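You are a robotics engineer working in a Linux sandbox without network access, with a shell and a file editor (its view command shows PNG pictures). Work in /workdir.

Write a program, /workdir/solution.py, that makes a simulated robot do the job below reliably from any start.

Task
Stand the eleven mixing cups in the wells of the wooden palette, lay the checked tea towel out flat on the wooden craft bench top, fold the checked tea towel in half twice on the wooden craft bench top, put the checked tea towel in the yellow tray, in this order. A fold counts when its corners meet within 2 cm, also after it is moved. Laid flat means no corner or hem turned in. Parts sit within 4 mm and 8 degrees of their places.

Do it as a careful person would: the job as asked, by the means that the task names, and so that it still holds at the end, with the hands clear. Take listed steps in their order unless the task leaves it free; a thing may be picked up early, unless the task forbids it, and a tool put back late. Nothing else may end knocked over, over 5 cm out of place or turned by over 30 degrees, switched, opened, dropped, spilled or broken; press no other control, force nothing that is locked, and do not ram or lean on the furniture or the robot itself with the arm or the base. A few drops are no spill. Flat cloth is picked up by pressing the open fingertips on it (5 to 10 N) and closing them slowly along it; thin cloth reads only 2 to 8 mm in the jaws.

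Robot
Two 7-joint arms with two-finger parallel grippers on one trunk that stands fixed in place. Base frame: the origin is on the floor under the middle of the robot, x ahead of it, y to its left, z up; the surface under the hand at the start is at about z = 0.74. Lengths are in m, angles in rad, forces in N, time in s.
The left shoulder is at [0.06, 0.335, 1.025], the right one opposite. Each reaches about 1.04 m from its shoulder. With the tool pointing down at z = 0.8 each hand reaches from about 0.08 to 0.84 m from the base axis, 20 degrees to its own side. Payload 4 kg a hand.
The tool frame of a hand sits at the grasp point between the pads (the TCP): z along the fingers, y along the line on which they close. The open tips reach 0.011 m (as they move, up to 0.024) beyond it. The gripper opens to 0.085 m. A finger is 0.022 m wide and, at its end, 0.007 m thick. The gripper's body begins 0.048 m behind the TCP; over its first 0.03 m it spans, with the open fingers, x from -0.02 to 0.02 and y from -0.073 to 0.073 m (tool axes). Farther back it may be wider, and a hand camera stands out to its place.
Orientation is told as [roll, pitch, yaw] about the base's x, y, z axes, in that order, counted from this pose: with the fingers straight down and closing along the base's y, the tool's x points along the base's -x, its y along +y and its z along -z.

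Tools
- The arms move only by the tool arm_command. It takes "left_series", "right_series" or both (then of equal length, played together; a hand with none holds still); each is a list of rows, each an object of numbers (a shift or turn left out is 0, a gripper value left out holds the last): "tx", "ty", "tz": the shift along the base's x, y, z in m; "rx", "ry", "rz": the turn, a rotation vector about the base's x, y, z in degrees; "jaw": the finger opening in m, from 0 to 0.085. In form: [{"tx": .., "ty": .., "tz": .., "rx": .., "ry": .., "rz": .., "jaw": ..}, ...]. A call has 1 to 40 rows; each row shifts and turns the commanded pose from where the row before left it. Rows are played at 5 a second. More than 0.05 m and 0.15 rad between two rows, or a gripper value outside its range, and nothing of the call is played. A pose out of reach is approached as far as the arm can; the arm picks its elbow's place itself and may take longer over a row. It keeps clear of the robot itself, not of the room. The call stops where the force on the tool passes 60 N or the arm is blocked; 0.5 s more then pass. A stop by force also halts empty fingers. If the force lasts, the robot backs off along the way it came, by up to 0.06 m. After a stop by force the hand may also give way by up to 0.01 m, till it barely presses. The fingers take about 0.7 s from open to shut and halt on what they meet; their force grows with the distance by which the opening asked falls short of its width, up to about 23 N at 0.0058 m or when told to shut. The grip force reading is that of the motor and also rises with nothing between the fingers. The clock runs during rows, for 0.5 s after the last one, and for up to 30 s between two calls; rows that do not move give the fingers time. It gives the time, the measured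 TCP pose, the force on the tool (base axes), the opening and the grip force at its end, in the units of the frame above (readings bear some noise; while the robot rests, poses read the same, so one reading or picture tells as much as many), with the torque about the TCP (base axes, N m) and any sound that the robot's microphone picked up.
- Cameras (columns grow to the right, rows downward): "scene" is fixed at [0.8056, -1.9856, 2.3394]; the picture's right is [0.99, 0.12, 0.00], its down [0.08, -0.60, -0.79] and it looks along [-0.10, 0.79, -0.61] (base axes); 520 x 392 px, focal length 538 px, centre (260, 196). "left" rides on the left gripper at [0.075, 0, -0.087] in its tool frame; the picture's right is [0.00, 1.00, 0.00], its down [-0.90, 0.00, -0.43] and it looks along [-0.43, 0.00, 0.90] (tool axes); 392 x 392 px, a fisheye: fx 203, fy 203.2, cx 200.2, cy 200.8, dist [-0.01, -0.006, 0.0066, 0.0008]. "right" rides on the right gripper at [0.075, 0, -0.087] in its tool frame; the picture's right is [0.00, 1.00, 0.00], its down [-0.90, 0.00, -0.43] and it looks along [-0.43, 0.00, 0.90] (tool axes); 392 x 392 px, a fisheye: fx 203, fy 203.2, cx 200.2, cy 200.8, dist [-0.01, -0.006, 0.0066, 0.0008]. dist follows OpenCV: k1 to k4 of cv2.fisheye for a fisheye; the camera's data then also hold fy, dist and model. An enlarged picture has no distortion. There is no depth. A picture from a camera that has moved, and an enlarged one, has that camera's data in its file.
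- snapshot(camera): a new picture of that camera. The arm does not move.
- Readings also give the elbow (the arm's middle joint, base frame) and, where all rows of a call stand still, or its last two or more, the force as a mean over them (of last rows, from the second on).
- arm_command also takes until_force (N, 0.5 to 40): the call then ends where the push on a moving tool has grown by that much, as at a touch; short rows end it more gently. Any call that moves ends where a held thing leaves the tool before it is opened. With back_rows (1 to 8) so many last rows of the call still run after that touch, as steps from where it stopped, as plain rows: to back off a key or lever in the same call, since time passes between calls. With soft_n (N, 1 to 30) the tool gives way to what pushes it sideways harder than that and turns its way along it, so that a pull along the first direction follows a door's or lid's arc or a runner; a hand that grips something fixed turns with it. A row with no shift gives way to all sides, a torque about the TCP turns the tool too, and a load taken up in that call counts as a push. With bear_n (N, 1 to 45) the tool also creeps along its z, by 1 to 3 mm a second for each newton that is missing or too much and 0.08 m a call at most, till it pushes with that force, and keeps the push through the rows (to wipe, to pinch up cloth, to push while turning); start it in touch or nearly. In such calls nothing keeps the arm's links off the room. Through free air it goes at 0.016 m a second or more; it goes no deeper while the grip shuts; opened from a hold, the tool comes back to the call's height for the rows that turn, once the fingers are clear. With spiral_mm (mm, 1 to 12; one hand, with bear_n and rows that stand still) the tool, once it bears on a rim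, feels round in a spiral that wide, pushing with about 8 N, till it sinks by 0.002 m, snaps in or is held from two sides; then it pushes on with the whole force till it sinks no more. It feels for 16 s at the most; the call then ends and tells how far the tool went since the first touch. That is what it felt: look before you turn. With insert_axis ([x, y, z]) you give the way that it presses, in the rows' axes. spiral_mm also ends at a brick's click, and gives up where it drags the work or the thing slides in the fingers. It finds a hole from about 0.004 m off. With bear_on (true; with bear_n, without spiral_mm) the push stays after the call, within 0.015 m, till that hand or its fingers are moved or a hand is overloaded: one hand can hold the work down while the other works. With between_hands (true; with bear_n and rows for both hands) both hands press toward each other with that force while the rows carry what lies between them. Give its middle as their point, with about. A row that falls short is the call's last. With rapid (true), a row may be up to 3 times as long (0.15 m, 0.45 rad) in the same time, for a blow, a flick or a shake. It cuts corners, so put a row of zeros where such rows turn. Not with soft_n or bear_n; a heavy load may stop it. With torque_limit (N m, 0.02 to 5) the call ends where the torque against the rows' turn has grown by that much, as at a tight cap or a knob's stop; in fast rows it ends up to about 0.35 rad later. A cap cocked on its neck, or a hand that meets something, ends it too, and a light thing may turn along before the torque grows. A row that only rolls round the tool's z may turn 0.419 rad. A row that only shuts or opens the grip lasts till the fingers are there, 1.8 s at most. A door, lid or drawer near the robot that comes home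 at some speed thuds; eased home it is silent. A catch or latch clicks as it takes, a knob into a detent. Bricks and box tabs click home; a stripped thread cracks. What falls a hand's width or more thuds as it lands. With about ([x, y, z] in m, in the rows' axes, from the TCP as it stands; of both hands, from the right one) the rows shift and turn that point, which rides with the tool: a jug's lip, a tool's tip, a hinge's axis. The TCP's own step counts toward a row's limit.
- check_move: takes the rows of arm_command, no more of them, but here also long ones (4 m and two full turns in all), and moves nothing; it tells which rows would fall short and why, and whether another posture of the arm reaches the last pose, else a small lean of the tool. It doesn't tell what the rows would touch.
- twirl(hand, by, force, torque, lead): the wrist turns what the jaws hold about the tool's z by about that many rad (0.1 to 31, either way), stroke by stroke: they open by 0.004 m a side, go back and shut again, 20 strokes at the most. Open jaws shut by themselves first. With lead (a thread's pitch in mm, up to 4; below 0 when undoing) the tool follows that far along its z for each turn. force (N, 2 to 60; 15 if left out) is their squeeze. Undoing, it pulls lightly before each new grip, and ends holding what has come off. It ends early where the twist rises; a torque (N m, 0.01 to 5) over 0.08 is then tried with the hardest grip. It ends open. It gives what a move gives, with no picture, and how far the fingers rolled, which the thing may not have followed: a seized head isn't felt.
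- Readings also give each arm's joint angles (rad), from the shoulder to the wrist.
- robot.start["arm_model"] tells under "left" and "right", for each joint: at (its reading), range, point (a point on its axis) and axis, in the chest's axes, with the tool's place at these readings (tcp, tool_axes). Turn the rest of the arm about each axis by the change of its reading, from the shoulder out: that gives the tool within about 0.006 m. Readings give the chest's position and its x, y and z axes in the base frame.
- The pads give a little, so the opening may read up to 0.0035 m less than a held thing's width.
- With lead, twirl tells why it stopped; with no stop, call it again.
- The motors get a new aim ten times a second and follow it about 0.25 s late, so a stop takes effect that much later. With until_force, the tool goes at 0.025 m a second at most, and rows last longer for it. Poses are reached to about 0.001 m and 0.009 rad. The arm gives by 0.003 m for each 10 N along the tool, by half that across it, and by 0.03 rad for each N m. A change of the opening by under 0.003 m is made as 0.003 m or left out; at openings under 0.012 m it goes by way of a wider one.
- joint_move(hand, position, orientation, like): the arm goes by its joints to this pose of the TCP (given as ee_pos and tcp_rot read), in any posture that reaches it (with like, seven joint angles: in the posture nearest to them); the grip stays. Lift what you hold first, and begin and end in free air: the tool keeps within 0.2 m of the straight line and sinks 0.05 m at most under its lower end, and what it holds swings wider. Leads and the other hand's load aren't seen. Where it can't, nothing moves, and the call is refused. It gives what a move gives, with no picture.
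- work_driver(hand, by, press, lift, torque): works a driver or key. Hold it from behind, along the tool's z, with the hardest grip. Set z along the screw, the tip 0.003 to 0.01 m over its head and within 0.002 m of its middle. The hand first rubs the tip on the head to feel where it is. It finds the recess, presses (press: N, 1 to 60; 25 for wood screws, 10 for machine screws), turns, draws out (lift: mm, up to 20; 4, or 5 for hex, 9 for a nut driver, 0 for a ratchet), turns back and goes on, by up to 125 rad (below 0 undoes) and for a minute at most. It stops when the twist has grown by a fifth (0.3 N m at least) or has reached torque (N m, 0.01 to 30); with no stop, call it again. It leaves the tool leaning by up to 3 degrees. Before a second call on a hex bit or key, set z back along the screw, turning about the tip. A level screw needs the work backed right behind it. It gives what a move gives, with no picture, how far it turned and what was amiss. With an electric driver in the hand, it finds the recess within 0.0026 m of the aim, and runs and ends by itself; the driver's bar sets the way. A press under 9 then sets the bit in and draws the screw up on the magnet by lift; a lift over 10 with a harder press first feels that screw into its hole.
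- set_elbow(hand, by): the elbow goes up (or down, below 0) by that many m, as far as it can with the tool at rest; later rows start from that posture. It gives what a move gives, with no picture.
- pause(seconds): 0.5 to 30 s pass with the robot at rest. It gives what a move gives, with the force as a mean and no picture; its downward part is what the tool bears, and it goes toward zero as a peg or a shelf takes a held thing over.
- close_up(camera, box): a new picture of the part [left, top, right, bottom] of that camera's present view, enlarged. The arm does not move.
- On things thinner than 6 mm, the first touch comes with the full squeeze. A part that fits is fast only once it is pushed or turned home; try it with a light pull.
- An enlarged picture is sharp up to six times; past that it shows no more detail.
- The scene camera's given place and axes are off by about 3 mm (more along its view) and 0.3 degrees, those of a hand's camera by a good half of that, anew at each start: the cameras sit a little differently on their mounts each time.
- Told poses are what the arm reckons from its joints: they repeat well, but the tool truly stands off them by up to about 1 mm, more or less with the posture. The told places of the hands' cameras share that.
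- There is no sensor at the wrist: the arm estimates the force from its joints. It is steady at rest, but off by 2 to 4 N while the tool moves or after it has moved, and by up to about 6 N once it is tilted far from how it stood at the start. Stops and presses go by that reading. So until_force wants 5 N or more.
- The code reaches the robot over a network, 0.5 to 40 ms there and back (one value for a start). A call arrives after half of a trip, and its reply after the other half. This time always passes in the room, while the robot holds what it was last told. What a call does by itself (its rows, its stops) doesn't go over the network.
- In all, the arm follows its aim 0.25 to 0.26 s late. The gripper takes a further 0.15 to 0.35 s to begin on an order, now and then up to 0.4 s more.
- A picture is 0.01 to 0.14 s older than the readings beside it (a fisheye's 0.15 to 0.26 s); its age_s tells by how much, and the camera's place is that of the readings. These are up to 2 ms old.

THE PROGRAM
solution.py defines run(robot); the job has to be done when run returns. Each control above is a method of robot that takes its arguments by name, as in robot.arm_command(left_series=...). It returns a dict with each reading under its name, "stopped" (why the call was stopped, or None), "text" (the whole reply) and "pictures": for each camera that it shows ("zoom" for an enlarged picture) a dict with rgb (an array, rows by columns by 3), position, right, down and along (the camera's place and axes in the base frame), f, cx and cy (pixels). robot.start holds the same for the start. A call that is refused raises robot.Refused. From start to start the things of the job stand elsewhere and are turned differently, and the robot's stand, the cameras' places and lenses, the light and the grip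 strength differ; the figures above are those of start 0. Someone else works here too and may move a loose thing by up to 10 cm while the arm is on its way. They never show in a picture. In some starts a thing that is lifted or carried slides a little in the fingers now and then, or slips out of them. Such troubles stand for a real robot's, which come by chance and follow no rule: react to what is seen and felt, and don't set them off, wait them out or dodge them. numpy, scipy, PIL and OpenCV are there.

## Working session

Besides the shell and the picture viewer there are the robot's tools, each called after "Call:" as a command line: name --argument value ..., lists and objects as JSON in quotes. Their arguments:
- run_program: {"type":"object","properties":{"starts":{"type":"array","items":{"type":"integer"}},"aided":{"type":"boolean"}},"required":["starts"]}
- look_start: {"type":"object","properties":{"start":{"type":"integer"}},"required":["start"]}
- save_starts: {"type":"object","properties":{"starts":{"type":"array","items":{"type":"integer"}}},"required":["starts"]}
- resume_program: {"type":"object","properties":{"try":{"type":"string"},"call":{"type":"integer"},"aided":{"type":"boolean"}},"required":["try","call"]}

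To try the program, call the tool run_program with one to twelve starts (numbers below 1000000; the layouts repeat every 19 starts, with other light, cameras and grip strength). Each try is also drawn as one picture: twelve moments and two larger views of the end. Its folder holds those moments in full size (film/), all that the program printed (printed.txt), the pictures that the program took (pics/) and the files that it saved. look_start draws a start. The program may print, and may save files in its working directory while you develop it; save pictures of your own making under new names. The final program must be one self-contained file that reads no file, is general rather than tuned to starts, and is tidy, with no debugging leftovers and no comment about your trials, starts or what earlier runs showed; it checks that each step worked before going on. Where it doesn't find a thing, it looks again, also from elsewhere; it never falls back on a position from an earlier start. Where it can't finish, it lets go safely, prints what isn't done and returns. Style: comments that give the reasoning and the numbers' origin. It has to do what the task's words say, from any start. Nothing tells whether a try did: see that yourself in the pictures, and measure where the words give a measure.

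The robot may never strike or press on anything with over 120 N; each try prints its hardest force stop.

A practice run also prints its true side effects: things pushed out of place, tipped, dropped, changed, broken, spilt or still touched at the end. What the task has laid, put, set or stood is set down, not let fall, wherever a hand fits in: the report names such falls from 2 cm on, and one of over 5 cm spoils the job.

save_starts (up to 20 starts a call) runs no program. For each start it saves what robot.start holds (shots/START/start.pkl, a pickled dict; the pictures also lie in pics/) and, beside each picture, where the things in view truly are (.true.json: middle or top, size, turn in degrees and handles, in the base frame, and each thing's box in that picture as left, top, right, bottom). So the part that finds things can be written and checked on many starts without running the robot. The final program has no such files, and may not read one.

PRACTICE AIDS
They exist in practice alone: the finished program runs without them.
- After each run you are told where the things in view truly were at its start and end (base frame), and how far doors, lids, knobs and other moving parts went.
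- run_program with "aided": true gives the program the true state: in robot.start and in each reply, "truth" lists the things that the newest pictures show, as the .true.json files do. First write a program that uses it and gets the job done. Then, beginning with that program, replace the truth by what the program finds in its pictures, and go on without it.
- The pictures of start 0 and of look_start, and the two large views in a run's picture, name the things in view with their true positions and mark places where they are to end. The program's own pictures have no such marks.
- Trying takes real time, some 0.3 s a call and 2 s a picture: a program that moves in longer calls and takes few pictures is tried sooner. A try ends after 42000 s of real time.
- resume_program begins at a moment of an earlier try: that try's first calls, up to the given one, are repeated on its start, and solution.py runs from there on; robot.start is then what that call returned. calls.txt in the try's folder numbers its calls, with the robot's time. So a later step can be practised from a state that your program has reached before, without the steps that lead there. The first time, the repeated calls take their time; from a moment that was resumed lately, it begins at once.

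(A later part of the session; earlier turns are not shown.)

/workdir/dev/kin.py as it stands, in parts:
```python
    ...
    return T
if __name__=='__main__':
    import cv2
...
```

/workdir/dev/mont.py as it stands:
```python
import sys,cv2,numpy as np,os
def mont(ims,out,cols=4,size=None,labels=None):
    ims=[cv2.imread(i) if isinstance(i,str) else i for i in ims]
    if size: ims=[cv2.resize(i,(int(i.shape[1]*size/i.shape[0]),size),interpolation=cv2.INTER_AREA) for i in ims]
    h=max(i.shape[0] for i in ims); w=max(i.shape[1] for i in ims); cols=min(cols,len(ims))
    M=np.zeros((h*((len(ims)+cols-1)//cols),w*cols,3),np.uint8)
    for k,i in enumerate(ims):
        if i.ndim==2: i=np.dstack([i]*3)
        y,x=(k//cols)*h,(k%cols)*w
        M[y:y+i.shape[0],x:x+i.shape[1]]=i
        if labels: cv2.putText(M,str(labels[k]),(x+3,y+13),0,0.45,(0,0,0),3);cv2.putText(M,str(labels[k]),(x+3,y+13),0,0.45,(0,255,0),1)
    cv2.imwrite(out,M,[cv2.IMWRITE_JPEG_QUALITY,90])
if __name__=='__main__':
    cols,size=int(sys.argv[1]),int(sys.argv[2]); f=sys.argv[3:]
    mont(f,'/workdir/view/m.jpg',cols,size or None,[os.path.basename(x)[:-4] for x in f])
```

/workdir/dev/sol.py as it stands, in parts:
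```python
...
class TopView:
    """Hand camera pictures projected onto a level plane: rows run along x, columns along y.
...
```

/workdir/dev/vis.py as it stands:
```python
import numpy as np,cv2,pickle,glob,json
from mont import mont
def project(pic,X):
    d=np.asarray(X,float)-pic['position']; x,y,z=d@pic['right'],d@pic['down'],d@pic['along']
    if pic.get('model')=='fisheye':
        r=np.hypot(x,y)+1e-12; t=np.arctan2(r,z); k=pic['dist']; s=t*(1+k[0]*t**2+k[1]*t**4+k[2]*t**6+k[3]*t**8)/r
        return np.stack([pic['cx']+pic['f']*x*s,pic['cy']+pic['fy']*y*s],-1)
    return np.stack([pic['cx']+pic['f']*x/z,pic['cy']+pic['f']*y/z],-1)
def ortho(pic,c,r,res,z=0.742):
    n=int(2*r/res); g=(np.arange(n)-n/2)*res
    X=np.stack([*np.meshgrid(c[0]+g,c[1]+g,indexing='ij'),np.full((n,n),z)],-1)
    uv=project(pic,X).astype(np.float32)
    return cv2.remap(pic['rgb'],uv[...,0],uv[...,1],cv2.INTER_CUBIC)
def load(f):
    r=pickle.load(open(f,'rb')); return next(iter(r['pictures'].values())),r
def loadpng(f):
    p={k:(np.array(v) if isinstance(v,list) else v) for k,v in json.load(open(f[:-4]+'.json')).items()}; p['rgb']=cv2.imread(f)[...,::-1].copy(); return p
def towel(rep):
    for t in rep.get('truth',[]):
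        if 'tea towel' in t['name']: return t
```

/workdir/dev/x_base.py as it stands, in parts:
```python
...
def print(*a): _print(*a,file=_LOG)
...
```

Call:
run_program --starts '[0,8,13,18]' --aided true

```text
start 0: the program ran to its end; ended at 288 s after 199 calls; force stops 0; side effects: towel tray was pushed out of place; picture: runs/007_start0/film.png
truly, at the start (base frame, m): mixing cup middle [0.408, -0.211, 0.764], turned -147.0 degrees; mixing cup middle [0.354, -0.295, 0.756], turned 93.0 degrees; mixing cup middle [0.403, -0.363, 0.764], turned 1.0 degrees; mixing cup middle [0.418, -0.429, 0.764], turned -90.0 degrees; mixing cup middle [0.587, -0.161, 0.756], turned -178.0 degrees; mixing cup middle [0.474, -0.33, 0.764], turned -90.0 degrees; mixing cup middle [0.478, -0.422, 0.764], turned 21.0 degrees; mixing cup middle [0.483, -0.229, 0.764], turned 86.0 degrees; mixing cup middle [0.53, -0.297, 0.764], turned -90.0 degrees; mixing cup middle [0.53, -0.363, 0.764], turned -90.0 degrees; mixing cup middle [0.53, -0.429, 0.764], turned -90.0 degrees; checked tea towel middle [0.595, -0.036, 0.759], its own corners [[0.561, -0.076, 0.741], [0.527, 0.037, 0.741], [0.594, 0.078, 0.742], [0.683, -0.137, 0.741]], 30% lying open; wooden craft bench top top [0.745, -0.005, 0.74], turned -90.0 degrees; towel tray top [0.608, 0.261, 0.744], turned -85.0 degrees; cup board middle [0.56, -0.33, 0.748], turned -90.0 degrees; wooden palette middle [0.65, -0.33, 0.758], turned -90.0 degrees
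truly, at the end (base frame, m): mixing cup middle [0.408, -0.211, 0.764], turned -147.0 degrees; mixing cup middle [0.354, -0.295, 0.756], turned 93.0 degrees; mixing cup middle [0.403, -0.363, 0.764], turned 1.0 degrees; mixing cup middle [0.418, -0.429, 0.764], turned -90.0 degrees; mixing cup middle [0.587, -0.161, 0.756], turned -178.0 degrees; mixing cup middle [0.474, -0.33, 0.764], turned -90.0 degrees; mixing cup middle [0.478, -0.422, 0.764], turned 21.0 degrees; mixing cup middle [0.483, -0.229, 0.764], turned 86.0 degrees; mixing cup middle [0.53, -0.297, 0.764], turned -90.0 degrees; mixing cup middle [0.53, -0.363, 0.764], turned -90.0 degrees; mixing cup middle [0.53, -0.429, 0.764], turned -90.0 degrees; checked tea towel middle [0.643, 0.0, 0.76], its own corners [[0.691, -0.079, 0.741], [0.656, 0.087, 0.741], [0.636, 0.136, 0.741], [0.647, -0.004, 0.741]], 29% lying open; wooden craft bench top top [0.745, -0.005, 0.74], turned -90.0 degrees; towel tray top [0.609, 0.437, 0.744], turned -85.0 degrees; wooden palette middle [0.65, -0.33, 0.758], turned -90.0 degrees; cup board middle [0.56, -0.33, 0.748], turned -90.0 degrees
left hand out of reach, approached as far as the arm can: row 1 (row 1: the arm would meet the other arm; short by 0.019 m and 0.0 rad)

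start 8: the program ran to its end; ended at 45 s after 33 calls; force stops 0; side effects: towel tray was pushed out of place; picture: runs/007_start8/film.png
truly, at the start (base frame, m): mixing cup middle [0.413, -0.396, 0.764], turned -87.0 degrees; mixing cup middle [0.418, -0.447, 0.764], turned -90.0 degrees; mixing cup middle [0.418, -0.513, 0.764], turned -90.0 degrees; mixing cup middle [0.418, -0.579, 0.764], turned -90.0 degrees; mixing cup middle [0.474, -0.414, 0.764], turned -90.0 degrees; mixing cup middle [0.474, -0.48, 0.764], turned -90.0 degrees; mixing cup middle [0.474, -0.546, 0.764], turned -90.0 degrees; mixing cup middle [0.539, -0.359, 0.764], turned 171.0 degrees; mixing cup middle [0.534, -0.467, 0.764], turned -54.0 degrees; mixing cup middle [0.469, -0.598, 0.764], turned -20.0 degrees; mixing cup middle [0.53, -0.579, 0.764], turned -90.0 degrees; checked tea towel middle [0.652, -0.197, 0.759], its own corners [[0.615, -0.238, 0.741], [0.587, -0.115, 0.741], [0.631, -0.101, 0.741], [0.739, -0.264, 0.741]], 32% lying open; towel tray top [0.614, 0.079, 0.744], turned -119.0 degrees; cup board middle [0.56, -0.48, 0.748], turned -90.0 degrees; wooden palette middle [0.65, -0.48, 0.758], turned -90.0 degrees; yellow tray middle [0.614, 0.079, 0.752], turned -119.0 degrees
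truly, at the end (base frame, m): mixing cup middle [0.413, -0.396, 0.764], turned -87.0 degrees; mixing cup middle [0.418, -0.447, 0.764], turned -90.0 degrees; mixing cup middle [0.418, -0.513, 0.764], turned -90.0 degrees; mixing cup middle [0.418, -0.579, 0.764], turned -90.0 degrees; mixing cup middle [0.474, -0.414, 0.764], turned -90.0 degrees; mixing cup middle [0.474, -0.48, 0.764], turned -90.0 degrees; mixing cup middle [0.474, -0.546, 0.764], turned -90.0 degrees; mixing cup middle [0.539, -0.359, 0.764], turned 171.0 degrees; mixing cup middle [0.534, -0.467, 0.764], turned -54.0 degrees; mixing cup middle [0.469, -0.598, 0.764], turned -20.0 degrees; mixing cup middle [0.53, -0.579, 0.764], turned -90.0 degrees; checked tea towel middle [0.652, -0.197, 0.759], its own corners [[0.615, -0.238, 0.741], [0.587, -0.115, 0.741], [0.631, -0.101, 0.741], [0.739, -0.264, 0.741]], 32% lying open; wooden craft bench top top [0.745, -0.155, 0.74], turned -90.0 degrees; towel tray top [0.613, 0.321, 0.744], turned -119.0 degrees; cup board middle [0.56, -0.48, 0.748], turned -90.0 degrees; wooden palette middle [0.65, -0.48, 0.758], turned -90.0 degrees
the towel does not lie flat

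start 13: the program ran to its end; ended at 212 s after 150 calls; force stops 0; side effects: towel tray was pushed out of place; picture: runs/007_start13/film.png
truly, at the start (base frame, m): mixing cup middle [0.249, -0.314, 0.764], turned -139.0 degrees; mixing cup middle [0.268, -0.397, 0.764], turned -90.0 degrees; mixing cup middle [0.268, -0.463, 0.764], turned -90.0 degrees; mixing cup middle [0.268, -0.529, 0.764], turned -90.0 degrees; mixing cup middle [0.323, -0.343, 0.764], turned 157.0 degrees; mixing cup middle [0.324, -0.43, 0.764], turned -90.0 degrees; mixing cup middle [0.324, -0.496, 0.764], turned -90.0 degrees; mixing cup middle [0.432, -0.261, 0.756], turned -3.0 degrees; mixing cup middle [0.38, -0.397, 0.764], turned -90.0 degrees; mixing cup middle [0.379, -0.476, 0.764], turned 79.0 degrees; mixing cup middle [0.38, -0.529, 0.764], turned -90.0 degrees; checked tea towel middle [0.49, -0.088, 0.756], its own corners [[0.463, -0.129, 0.741], [0.426, -0.006, 0.741], [0.456, 0.018, 0.75], [0.61, -0.179, 0.741]], 30% lying open; wooden craft bench top top [0.595, -0.105, 0.74], turned -90.0 degrees; towel tray top [0.453, 0.175, 0.744], turned -99.0 degrees; wooden palette middle [0.5, -0.43, 0.758], turned -90.0 degrees; cup board middle [0.41, -0.43, 0.748], turned -90.0 degrees
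truly, at the end (base frame, m): mixing cup middle [0.249, -0.314, 0.764], turned -139.0 degrees; mixing cup middle [0.268, -0.397, 0.764], turned -90.0 degrees; mixing cup middle [0.268, -0.463, 0.764], turned -90.0 degrees; mixing cup middle [0.268, -0.529, 0.764], turned -90.0 degrees; mixing cup middle [0.323, -0.343, 0.764], turned 157.0 degrees; mixing cup middle [0.324, -0.43, 0.764], turned -90.0 degrees; mixing cup middle [0.432, -0.261, 0.756], turned -3.0 degrees; mixing cup middle [0.38, -0.529, 0.764], turned -90.0 degrees; checked tea towel middle [0.578, 0.033, 0.761], its own corners [[0.537, -0.07, 0.741], [0.633, 0.069, 0.741], [0.657, -0.001, 0.741], [0.552, 0.004, 0.753]], 19% lying open; wooden craft bench top top [0.595, -0.105, 0.74], turned -90.0 degrees; towel tray top [0.452, 0.345, 0.744], turned -99.0 degrees; yellow tray middle [0.452, 0.345, 0.752], turned -99.0 degrees; wooden palette middle [0.5, -0.43, 0.758], turned -90.0 degrees; cup board middle [0.41, -0.43, 0.748], turned -90.0 degrees
the towel does not lie flat

start 18: the program ran to its end; ended at 56 s after 36 calls; force stops 0; side effects: towel tray was pushed out of place; picture: runs/007_start18/film.png
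truly, at the start (base frame, m): mixing cup middle [0.318, -0.281, 0.764], turned -90.0 degrees; mixing cup middle [0.318, -0.347, 0.764], turned -90.0 degrees; mixing cup middle [0.293, -0.404, 0.764], turned 103.0 degrees; mixing cup middle [0.256, -0.49, 0.756], turned 91.0 degrees; mixing cup middle [0.374, -0.314, 0.764], turned -90.0 degrees; mixing cup middle [0.374, -0.38, 0.764], turned -90.0 degrees; mixing cup middle [0.37, -0.488, 0.764], turned -123.0 degrees; mixing cup middle [0.43, -0.281, 0.764], turned -90.0 degrees; mixing cup middle [0.43, -0.347, 0.764], turned -90.0 degrees; mixing cup middle [0.43, -0.413, 0.764], turned -90.0 degrees; mixing cup middle [0.43, -0.479, 0.764], turned -90.0 degrees; checked tea towel middle [0.485, -0.006, 0.756], its own corners [[0.465, -0.048, 0.741], [0.43, 0.086, 0.741], [0.453, 0.09, 0.757], [0.607, -0.096, 0.741]], 28% lying open; wooden craft bench top top [0.645, -0.055, 0.74], turned -90.0 degrees; towel tray top [0.488, 0.254, 0.744], turned -74.0 degrees; yellow tray middle [0.488, 0.254, 0.752], turned -74.0 degrees; cup board middle [0.46, -0.38, 0.748], turned -90.0 degrees
truly, at the end (base frame, m): mixing cup middle [0.318, -0.281, 0.764], turned -90.0 degrees; mixing cup middle [0.318, -0.347, 0.764], turned -90.0 degrees; mixing cup middle [0.256, -0.49, 0.756], turned 91.0 degrees; mixing cup middle [0.374, -0.314, 0.764], turned -90.0 degrees; mixing cup middle [0.43, -0.281, 0.764], turned -90.0 degrees; mixing cup middle [0.43, -0.347, 0.764], turned -90.0 degrees; checked tea towel middle [0.729, 0.15, 0.759], its own corners [[0.676, 0.137, 0.751], [0.809, 0.11, 0.741], [0.621, 0.067, 0.741], [0.715, 0.136, 0.768]], 21% lying open; wooden craft bench top top [0.645, -0.055, 0.74],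 turned -90.0 degrees; towel tray top [0.488, 0.409, 0.744], turned -74.0 degrees; yellow tray middle [0.488, 0.409, 0.752], turned -74.0 degrees
right hand out of reach, approached as far as the arm can: row 4 (row 4: joint 4 at its end (1 is at the shoulder); short by 0.01 m and 0.0 rad)
```

```bash
cd /workdir; cat runs/007_start8/log.txt | cut -c1-200| head -20; echo; cut -c1-230 runs/007_start13/log.txt; echo;  grep -v TRUE runs/007_start0/log.txt | cut -c1-200 | tail -n +8
```

```text
[4 17s 45r] green board Rectangle(centre=array([ 0.5587, -0.478 ]), angle=-0.3603363037109375, size=(0.33907818603515627, 0.2620608520507812))
[6 18s 49r] green board Rectangle(centre=array([ 0.5677, -0.4862]), angle=0.0, size=(0.339, 0.2625))
[6 18s 49r] extent (0.35551112848116095, -0.019227558970370817) {'name': 'cup board', 'centre': [0.56, -0.48, 0.748], 'size': [0.27, 0.35, 0.016], 'yaw': -90.0, 'tilt': 0, 'foot_top_z': [0.74, 0.756]}
[11 22s 62r] yellow tray Rectangle(centre=array([0.6113, 0.0792]), angle=-29.427459716796875, size=(0.26551443481445314, 0.215567138671875))
[13 23s 68r] yellow tray Rectangle(centre=array([0.6124, 0.0787]), angle=-29.396053314208984, size=(0.2660311584472656, 0.2161307373046875))
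[13 23s 68r] extent (0.3460245524927513, 0.5399823009620192) {'name': 'towel tray', 'top': [0.614, 0.079, 0.744], 'size': [0.214, 0.264], 'yaw': -119.0}
[23 38s 112r] yellow tray Rectangle(centre=array([0.6117, 0.3215]), angle=-29.19748306274414, size=(0.2664660034179688, 0.216515625))
[23 38s 112r] Lane(edge_x=0.35551112848116095, right_y=-0.35122161865234375, left_y=0.1596094727644602)
[25 40s 120r] TROUBLE the towel is not in sight
[27 42s 126r] TROUBLE the towel is not in sight
[29 43s 130r] TROUBLE the towel is not in sight
[31 44s 133r] TROUBLE the towel is not in sight
[33 45s 137r] TROUBLE the towel is not in sight
[33 45s 137r] END the towel does not lie flat

[4 17s 45r] green board Rectangle(centre=array([ 0.411, -0.429]), angle=0.0, size=(0.342, 0.264))
[6 18s 51r] green board Rectangle(centre=array([ 0.4118, -0.4298]), angle=0.0, size=(0.3405, 0.2625))
[6 18s 51r] extent (0.19542768348075548, 0.029788907482634686) {'name': 'cup board', 'centre': [0.41, -0.43, 0.748], 'size': [0.27, 0.35, 0.016], 'yaw': -90.0, 'tilt': 0, 'foot_top_z': [0.74, 0.756]}
[9 21s 59r] yellow tray Rectangle(centre=array([0.4549, 0.1773]), angle=-9.229888916015625, size=(0.26681884765625, 0.2185704803466797))
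[11 23s 65r] yellow tray Rectangle(centre=array([0.4545, 0.1756]), angle=-8.864631652832031, size=(0.2679306640625, 0.21719989013671875))
[11 23s 65r] extent (0.19112421062799895, 0.5918547443780383) {'name': 'towel tray', 'top': [0.453, 0.175, 0.744], 'size': [0.214, 0.264], 'yaw': -99.0}
[21 35s 102r] yellow tray Rectangle(centre=array([0.4507, 0.3502]), angle=-8.583633422851562, size=(0.26901861572265623, 0.2186178436279297))
[21 35s 102r] Lane(edge_x=0.19542768348075548, right_y=-0.29475, left_y=0.22128846796891644)
[28 38s 118r] look [([0.616, -0.198], 0, 0.39)]
[28 38s 118r]   TRUE  [[0.463, -0.129, 0.741], [0.426, -0.006, 0.741], [0.456, 0.018, 0.75], [0.61, -0.179, 0.741]] 0.3 0.788
[28 38s 118r] == unravel
[34 50s 211r] pinched [('right', array([ 0.5893, -0.1788]), 0.0, array([-0.3, -1. ,  8.7]), 0.7667)]
[35 51s 230r]   !! arm_command stopped in row 3 (right hand): the held thing left the tool; the commanded pose is now the measured one
[35 51s 230r] TROUBLE stopped in row 3 (right hand): the held thing left the tool; the commanded pose is now the measured one
[45 58s 268r] look [([0.628, -0.197], 0, 0.39)]
[45 58s 268r]   TRUE  [[0.459, -0.132, 0.741], [0.426, -0.006, 0.741], [0.456, 0.017, 0.75], [0.627, -0.181, 0.741]] 0.31 0.788
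[45 58s 268r] == unravel
[51 71s 366r] pinched [('left', array([ 0.4512, -0.0147]), 0.0067, array([-1.1, -0.9,  9. ]), 0.7688)]
[52 72s 385r]   lifted [0.0063]
[52 72s 385r]   TRUE  [[0.456, -0.133, 0.741], [0.443, -0.003, 0.754], [0.446, -0.001, 0.749], [0.626, -0.182, 0.741]] 0.29 0.792
[54 77s 466r]   TRUE hang [[0.797, -0.163, 0.969], [0.752, -0.158, 1.243], [0.756, -0.16, 1.244], [0.768, -0.199, 0.94]] 0.07 1.276
[62 84s 563r] look [([0.495, 0.092], 1, 0.44)]
[62 84s 563r]   TRUE  [[0.467, 0.116, 0.741], [0.338, 0.194, 0.911], [0.341, 0.193, 0.909], [0.471, -0.012, 0.76]] 0.25 0.946
[63 88s 631r]   !! arm_command stopped in row 13 (left hand): the arm was blocked (hand on the other arm); the commanded pose is now the meas left hand out of reach, approached as far as the arm can: row 12 (row 12: the arm would 
[63 88s 631r] TROUBLE stopped in row 13 (left hand): the arm was blocked (hand on the other arm); the commanded pose is now the measured one
[73 96s 712r] look [([0.651, -0.085], 1, 0.41)]
[73 96s 712r]   TRUE  [[0.594, -0.052, 0.741], [0.534, -0.02, 0.764], [0.542, -0.026, 0.767], [0.596, -0.2, 0.755]] 0.19 0.812
[73 96s 712r] == unravel
[79 108s 777r] pinched [('right', array([ 0.5749, -0.1825]), 0.0021, array([5.2, 3.9, 8.4]), 0.765)]
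[80 109s 789r]   lifted [0.0021]
[80 109s 789r]   TRUE  [[0.594, -0.052, 0.741], [0.535, -0.021, 0.765], [0.542, -0.027, 0.768], [0.586, -0.203, 0.768]] 0.19 0.812
[82 115s 853r]   TRUE hang [[0.773, 0.13, 1.01], [0.761, 0.058, 0.835], [0.705, 0.16, 0.945], [0.734, 0.07, 1.248]] 0.13 1.273
[90 122s 922r] look []
[90 122s 922r]   TRUE  [[0.486, -0.189, 0.758], [0.587, -0.106, 0.752], [0.505, -0.111, 0.75], [0.33, -0.276, 0.935]] 0.29 0.953
[91 125s 953r]   !! arm_command  right hand out of reach, approached as far as the arm can: row 11 (row 11: the arm would meet the other arm; short by 0.034 m and 0.105 rad)
[91 125s 953r] TROUBLE right hand out of reach, approached as far as the arm can: row 11 (row 11: the arm would meet the other arm; short by 0.034 m and 0.105 rad)
[101 133s 1048r] look []
[101 133s 1048r]   TRUE  [[0.603, -0.009, 0.764], [0.604, -0.036, 0.747], [0.614, 0.066, 0.743], [0.499, -0.034, 0.773]] 0.16 0.807
[101 133s 1048r] == unravel
[107 146s 1153r] pinched [('left', array([0.526 , 0.0142]), 0.008, array([-0.9,  0.3,  8.7]), 0.7705)]
[108 147s 1170r]   lifted [0.004]
[108 147s 1170r]   TRUE  [[0.598, -0.007, 0.766], [0.604, -0.036, 0.747], [0.612, 0.067, 0.742], [0.516, -0.027, 0.763]] 0.16 0.804
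[110 151s 1218r]   TRUE hang [[0.799, -0.265, 1.089], [0.708, -0.233, 0.942], [0.773, -0.172, 1.067], [0.715, -0.198, 1.237]] 0.13 1.282
[118 158s 1274r] look []
[118 158s 1274r]   TRUE  [[0.388, 0.073, 0.745], [0.469, 0.051, 0.751], [0.4, 0.18, 0.752], [0.306, 0.153, 0.904]] 0.25 0.942
[119 161s 1298r]   !! arm_command  left hand out of reach, approached as far as the arm can: row 11 (row 11: the arm would meet the other arm; short by 0.038 m and 0.122 rad)
[119 161s 1298r] TROUBLE left hand out of reach, approached as far as the arm can: row 11 (row 11: the arm would meet the other arm; short by 0.038 m and 0.122 rad)
[129 169s 1344r] look [([0.61, -0.017], 0, 0.42)]
[129 169s 1344r]   TRUE  [[0.617, -0.142, 0.752], [0.566, -0.094, 0.743], [0.609, -0.017, 0.755], [0.497, -0.063, 0.758]] 0.2 0.804
[129 169s 1344r] == unravel
[135 188s 1463r] pinched [('right', array([ 0.6046, -0.1152]), 0.0067, array([ 1. , -0.3,  9.2]), 0.7667)]
[136 190s 1483r]   lifted [0.0032]
[136 190s 1483r]   TRUE  [[0.617, -0.139, 0.764], [0.57, -0.094, 0.743], [0.608, -0.01, 0.754], [0.505, -0.069, 0.758]] 0.19 0.809
[138 195s 1560r]   TRUE hang [[0.74, 0.065, 1.244], [0.738, 0.183, 0.953], [0.731, 0.056, 0.849], [0.684, 0.103, 1.08]] 0.09 1.278
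[146 202s 1672r] look [([0.436, -0.036], 1, 0.36), ([0.619, -0.073], 0, 0.37)]
[146 202s 1672r]   TRUE  [[0.331, -0.283, 0.928], [0.447, -0.031, 0.741], [0.62, -0.07, 0.741], [0.345, -0.205, 0.744]] 0.33 0.945
[147 206s 1719r]   !! arm_command  right hand out of reach, approached as far as the arm can: row 11 (row 11: the arm would meet the other arm; short by 0.032 m and 0.087 rad)
[147 206s 1719r] TROUBLE right hand out of reach, approached as far as the arm can: row 11 (row 11: the arm would meet the other arm; short by 0.032 m and 0.087 rad)
[150 212s 1793r] END the towel does not lie flat

[23 37s 112r] Lane(edge_x=0.35462070610687024, right_y=-0.1935, left_y=0.3183696754067553)
[30 39s 127r] look [([0.596, 0.077], 0, 0.34), ([0.698, -0.162], 0, 0.42)]
[30 39s 127r] == unravel
[36 56s 266r] pinched [('left', array([0.6045, 0.045 ]), 0.0032, array([1.5, 2.5, 9.4]), 0.7682)]
[37 58s 280r]   lifted [0.0024]
[47 68s 390r] look []
[48 72s 421r]   !! arm_command  left hand out of reach, approached as far as the arm can: row 11 (row 11: the arm would meet the other arm; short by 0.025 m and 0.07 rad)
[48 72s 421r] TROUBLE left hand out of reach, approached as far as the arm can: row 11 (row 11: the arm would meet the other arm; short by 0.025 m and 0.07 rad)
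[58 80s 485r] look []
[58 80s 485r] == unravel
[64 92s 604r] pinched [('left', array([0.6517, 0.0103]), 0.0044, array([1.4, 1.8, 9.4]), 0.7692)]
[65 93s 626r]   lifted [0.004]
[75 106s 814r] look [([0.586, 0.052], 1, 0.18), ([0.558, 0.204], 2, 0.39)]
[79 115s 885r] pinched [('right', array([0.5599, 0.0652]), 0.002, array([ 2.3, -2.7,  9. ]), 0.7657)]
[80 116s 894r]   lifted [0.002]
[81 120s 931r]   before stretch 0.2991 [ 1.6 -1.1  0.8] [-0.4 -1.5  2.3]
[82 125s 1004r]   !! arm_command stopped in row 24 (right hand): the force on the tool changed by as much as was asked; the commanded pose now 
[82 125s 1004r]   stretched 0.428 [ 0.8 -2.4  1.2] [-0.1  2.1  2.3]
[83 126s 1019r]   eased 0.4178 [ 0.1 -1.4  0.4] [0.8 0.2 2. ] [0.0036, 0.002]
[95 134s 1121r] look [([0.429, 0.308], 1, 0.22), ([0.515, 0.239], 1, 0.4)]
[95 134s 1121r] TROUBLE no free corner shows
[104 140s 1149r] look [([0.429, 0.308], 1, 0.22), ([0.515, 0.24], 0, 0.41)]
[104 140s 1149r] == unravel
[110 157s 1251r] pinched [('right', array([ 0.4284, -0.1342]), 0.006, array([ 1.1, -0.7,  9. ]), 0.7667)]
[111 158s 1259r]   lifted [0.0032]
[121 171s 1349r] look [([0.628, 0.103], 1, 0.22), ([0.647, -0.01], 1, 0.34)]
[125 180s 1410r] pinched [('left', array([0.6083, 0.081 ]), 0.0024, array([1.8, 2.5, 9.9]), 0.7659)]
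[126 181s 1420r]   lifted [0.0024]
[127 184s 1455r]   before stretch 0.337 [1.5 0.9 0.6] [ 0.2 -2.4  2. ]
[128 190s 1524r]   !! arm_command stopped in row 23 (right hand): the force on the tool changed by as much as was asked; the commanded pose now 
[128 190s 1524r]   stretched 0.4575 [ 2.2 -3.3  2.3] [-1.7  2.3  2.5]
[129 190s 1536r]   eased 0.4462 [2.4 0.2 2.2] [0.8 1.  1.8] [0.0024, 0.0032]
[141 199s 1660r] look [([0.357, -0.021], 1, 0.41)]
[141 199s 1660r] TROUBLE no free corner shows
[150 206s 1725r] look [([0.357, -0.021], 1, 0.41)]
[150 206s 1725r] == unravel
[156 224s 1861r] pinched [('right', array([ 0.3844, -0.0034]), 0.0027, array([ 1.1, -3.1,  8.6]), 0.7668)]
[157 225s 1876r]   lifted [0.0027]
[167 238s 2016r] look [([0.579, -0.033], 1, 0.29)]
[168 241s 2048r]   !! arm_command  right hand out of reach, approached as far as the arm can: row 11 (row 11: the arm would meet the other arm; short by 0.018 m and 0.052 rad)
[168 241s 2048r] TROUBLE right hand out of reach, approached as far as the arm can: row 11 (row 11: the arm would meet the other arm; short by 0.018 m and 0.052 rad)
[178 249s 2100r] look []
[178 249s 2100r] == unravel
[179 249s 2102r]   !! check_move  right hand would fall short: row 2, 3 (row 2: the arm would meet the other arm; short by 0.056 m and 0.052 rad; another posture of the arm reaches the last pose)
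[185 266s 2264r] pinched [('left', array([0.576 , 0.0351]), 0.0048, array([0.4, 1.2, 8.2]), 0.7685)]
[186 267s 2290r]   lifted [0.0036]
[196 281s 2590r] look [([0.512, 0.053], 2, 0.3), ([0.64, 0.103], 2, 0.38)]
[197 285s 2656r]   !! arm_command stopped in row 12 (left hand): the held thing left the tool; the commanded pose is now the measured one left hand out of reach, approached as far as the arm can: row 
[197 285s 2656r] TROUBLE stopped in row 12 (left hand): the held thing left the tool; the commanded pose is now the measured one
[199 288s 2670r]   !! arm_command  left hand out of reach, approached as far as the arm can: row 1 (row 1: the arm would meet the other arm; short by 0.019 m and 0.0 rad)
[199 288s 2670r] END left hand out of reach, approached as far as the arm can: row 1 (row 1: the arm would meet the other arm; short by 0.019 m and 0.0 rad)
```

```bash
cd /workdir; python3 dev/mont.py 7 280 runs/007_start0/v*.jpg runs/007_start13/v*.jpg
```

```text
(no output)
```

View /workdir/view/m.jpg

```text
read_image /workdir/view/m.jpg failed: ret.returncode=1, ret.stderr=b'convert: the picture is 5075x1120 pixels; each side may be at most 4096\n'
```

```bash
cd /workdir; cat > dev/flow.py <<'E'
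# flow montage: python3 dev/flow.py scale files... (keeps metric scale; a '/' argument starts a new row)
import sys,cv2,numpy as np,os
def flow(items,out='/workdir/view/m.jpg',W=1900):
    rows=[[]]
    for it in items:
        if it is None: rows.append([]); continue
        if sum(i.shape[1]+2 for i in rows[-1])+it.shape[1]>W: rows.append([])
        rows[-1].append(it)
    rows=[r for r in rows if r]; M=np.zeros((sum(max(i.shape[0] for i in r)+2 for r in rows),max(sum(i.shape[1]+2 for i in r) for r in rows),3),np.uint8); y=0
    for r in rows:
        x=0
        for i in r: M[y:y+i.shape[0],x:x+i.shape[1]]=i; x+=i.shape[1]+2
        y+=max(i.shape[0] for i in r)+2
    cv2.imwrite(out,M,[cv2.IMWRITE_JPEG_QUALITY,90]); print(M.shape)
if __name__=='__main__':
    k=float(sys.argv[1]); items=[]
    for f in sys.argv[2:]:
        if f=='/': items.append(None); continue
        i=cv2.imread(f)
        if i is None: continue
        i=cv2.resize(i,None,fx=k,fy=k,interpolation=cv2.INTER_AREA); s=f.split('start')[-1].split('/')[0]+':'+os.path.basename(f)[:-4].split('_')[-1]
        for c,t in(((0,0,0),3),((0,255,0),1)): cv2.putText(i,s,(2,12),0,0.45,c,t)
        items.append(i)
    flow(items)
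E
python3 dev/flow.py 0.6 runs/007_start0/v*.jpg / runs/007_start13/v*.jpg; tail -n +9 runs/007_start18/log.txt | cut -c1-200
```

```text
(667, 1650, 3)
[26 34s 106r]   TRUE  [[0.465, -0.048, 0.741], [0.43, 0.086, 0.741], [0.453, 0.09, 0.757], [0.607, -0.096, 0.741]] 0.28 0.785
[26 34s 106r] == unravel
[32 48s 205r] pinched [('right', array([ 0.5805, -0.0931]), 0.0012, array([-2.3,  2.1,  8.8]), 0.7665)]
[33 50s 236r]   lifted [0.0012]
[33 50s 236r]   TRUE  [[0.465, -0.049, 0.741], [0.43, 0.086, 0.741], [0.453, 0.09, 0.758], [0.609, -0.086, 0.741]] 0.28 0.785
[34 53s 277r]   !! arm_command stopped in row 14 (right hand): the held thing left the tool; the commanded pose is now the measured one
[34 53s 277r] TROUBLE stopped in row 14 (right hand): the held thing left the tool; the commanded pose is now the measured one
[36 56s 288r]   !! arm_command  right hand out of reach, approached as far as the arm can: row 4 (row 4: joint 4 at its end (1 is at the shoulder); short by 0.01 m and 0.0 rad)
[36 56s 288r] END right hand out of reach, approached as far as the arm can: row 4 (row 4: joint 4 at its end (1 is at the shoulder); short by 0.01 m and 0.0 rad)
```

View /workdir/view/m.jpg

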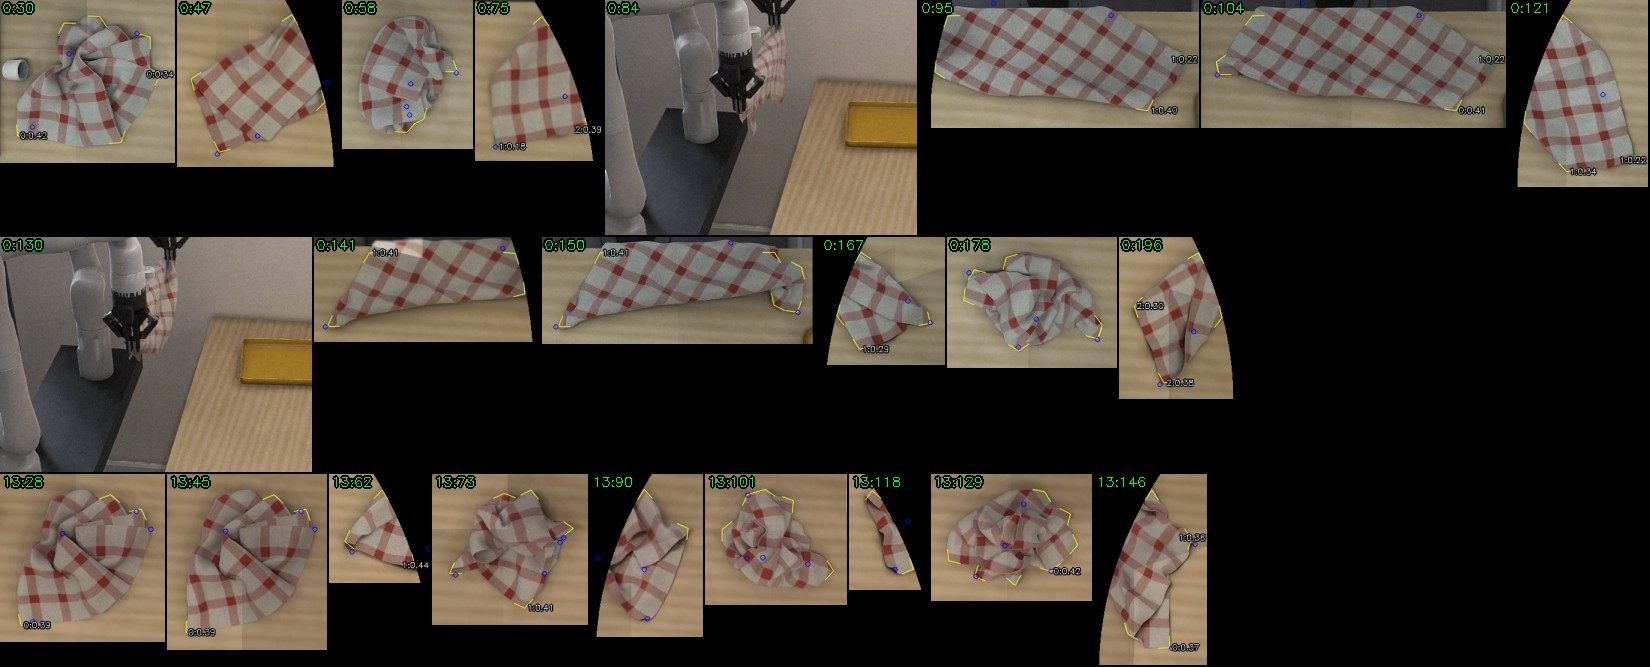

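```bash
cd /workdir; sed -n 1,48p runs/007_start0/calls.txt | cut -c1-110; ls runs/007_start8/pics | head -30; cd dev; python3 - <<'E'
from sol import *
import vis,glob
f=sorted(glob.glob('../runs/007_start8/pics/*left.png'))[-1]
p=vis.loadpng(f); v=TopView([p],(0.33,-0.5),(1,0.3),0.742,0.001)
m=v.seen&(v.redness>0.6)&(v.brightness>4); print(f,m.sum(),np.percentile(v.yellowness[m],[5,50,95]) if m.any() else 0)
g=lambda a: np.dstack([np.uint8(np.clip(a*200+50,0,255))]*3)
cv2.imwrite('../view/m.jpg',cv2.resize(np.hstack([v.rgb[...,::-1],g(v.redness),g(v.yellowness)]),None,fx=0.6,fy=0.6))
E
```

```text
1 7.4 s joint_move
2 15.4 s joint_move
3 16.1 s arm_command
4 16.1 s snapshot
5 17.0 s arm_command
6 17.0 s snapshot
7 18.8 s arm_command
8 19.4 s arm_command
9 19.4 s snapshot
10 21.6 s arm_command
11 21.6 s snapshot
12 23.6 s arm_command
13 23.6 s snapshot
14 26.0 s arm_command
15 26.0 s snapshot
16 26.9 s arm_command
17 28.2 s arm_command
18 29.9 s arm_command
19 32.2 s arm_command
20 33.5 s arm_command
21 35.2 s arm_command
22 36.8 s arm_command
23 36.8 s snapshot
24 39.4 s arm_command
25 39.4 s snapshot
26 39.7 s snapshot
27 39.7 s close_up
28 39.7 s close_up
29 39.8 s close_up
30 39.8 s close_up
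31 40.3 s check_move
32 42.8 s arm_command
33 45.2 s arm_command
34 46.1 s arm_command
35 47.6 s arm_command
36 56.5 s arm_command
37 57.6 s arm_command
38 60.7 s arm_command
39 62.2 s pause
40 66.5 s arm_command
41 68.5 s arm_command
42 68.5 s snapshot
43 68.7 s snapshot
44 68.7 s close_up
45 68.8 s close_up
46 68.8 s close_up
47 68.8 s close_up
48 72.0 s arm_command
000_left.json
000_left.png
000_right.json
000_right.png
000_scene.json
000_scene.png
006_right.json
006_right.png
008_right.json
008_right.png
011_left.json
011_left.png
014_left.json
014_left.png
016_left.json
016_left.png
018_left.json
018_left.png
028_left.json
028_left.png
031_left.json
031_left.png
033_left.json
033_left.png
035_left.json
035_left.png
037_left.json
037_left.png
039_left.json
039_left.png
../runs/007_start8/pics/039_left.png 196 [0.0184 0.045  0.0635]
```

View /workdir/view/m.jpg

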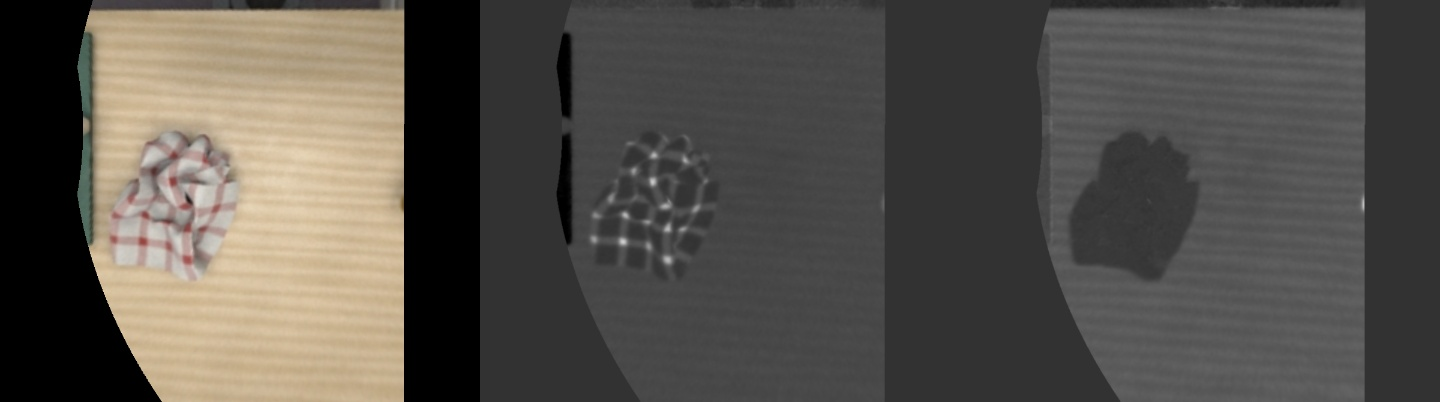

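```bash
cd /workdir/dev; python3 - <<'E'
from sol import *
import vis,glob
from mont import mont
ims=[];L=[]
for f in sorted(glob.glob('../runs/002_start0/r00[1-4]*.pkl')+glob.glob('../runs/002_start0/r00[7-9]*.pkl')+glob.glob('../runs/002_start0/r010*.pkl')+glob.glob('../runs/003_start0/r00[12567]*.pkl')):
    p,r=vis.load(f); ims.append(p['rgb'][...,::-1]); L.append(f[8:]); print(f[8:],p['position'],p['along'],round(p['f']))
mont(ims,'../view/m.jpg',5,380,L)
E
```

```text
002_start0/r001_right.pkl [ 0.5452 -0.3301  0.9674] [ 0.4302  0.0008 -0.9027] 203
002_start0/r002_rightZ.pkl [ 0.5452 -0.3301  0.9674] [ 0.4302  0.0008 -0.9027] 282
002_start0/r003_right.pkl [ 0.5257 -0.1698  0.9175] [ 0.4298 -0.0056 -0.9028] 203
002_start0/r004_rightZ.pkl [ 0.5258 -0.1697  0.9176] [ 0.4299 -0.0053 -0.9028] 721
002_start0/r007_right.pkl [ 0.3983 -0.3308  0.8874] [ 0.4341  0.0028 -0.9009] 203
002_start0/r008_rightZ.pkl [ 0.3983 -0.3308  0.8874] [ 0.434   0.0028 -0.9009] 608
002_start0/r009_right.pkl [ 0.4009 -0.3308  0.9187] [ 0.4261  0.     -0.9047] 203
002_start0/r010_rightZ.pkl [ 0.4008 -0.3307  0.9186] [ 0.4261  0.     -0.9047] 587
003_start0/r001_right.pkl [ 0.6186 -0.1762  0.8542] [ 0.3055  0.3043 -0.9022] 203
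003_start0/r002_rightZ.pkl [ 0.6184 -0.1771  0.8922] [ 0.3055  0.304  -0.9024] 608
003_start0/r005_sceneZ.pkl [ 0.8056 -1.9856  2.3394] [-0.0989  0.7874 -0.6084] 1319
003_start0/r006_sceneZ.pkl [ 0.8056 -1.9856  2.3394] [-0.0989  0.7874 -0.6084] 1319
003_start0/r007_sceneZ.pkl [ 0.8056 -1.9856  2.3394] [-0.0989  0.7874 -0.6084] 1319
```

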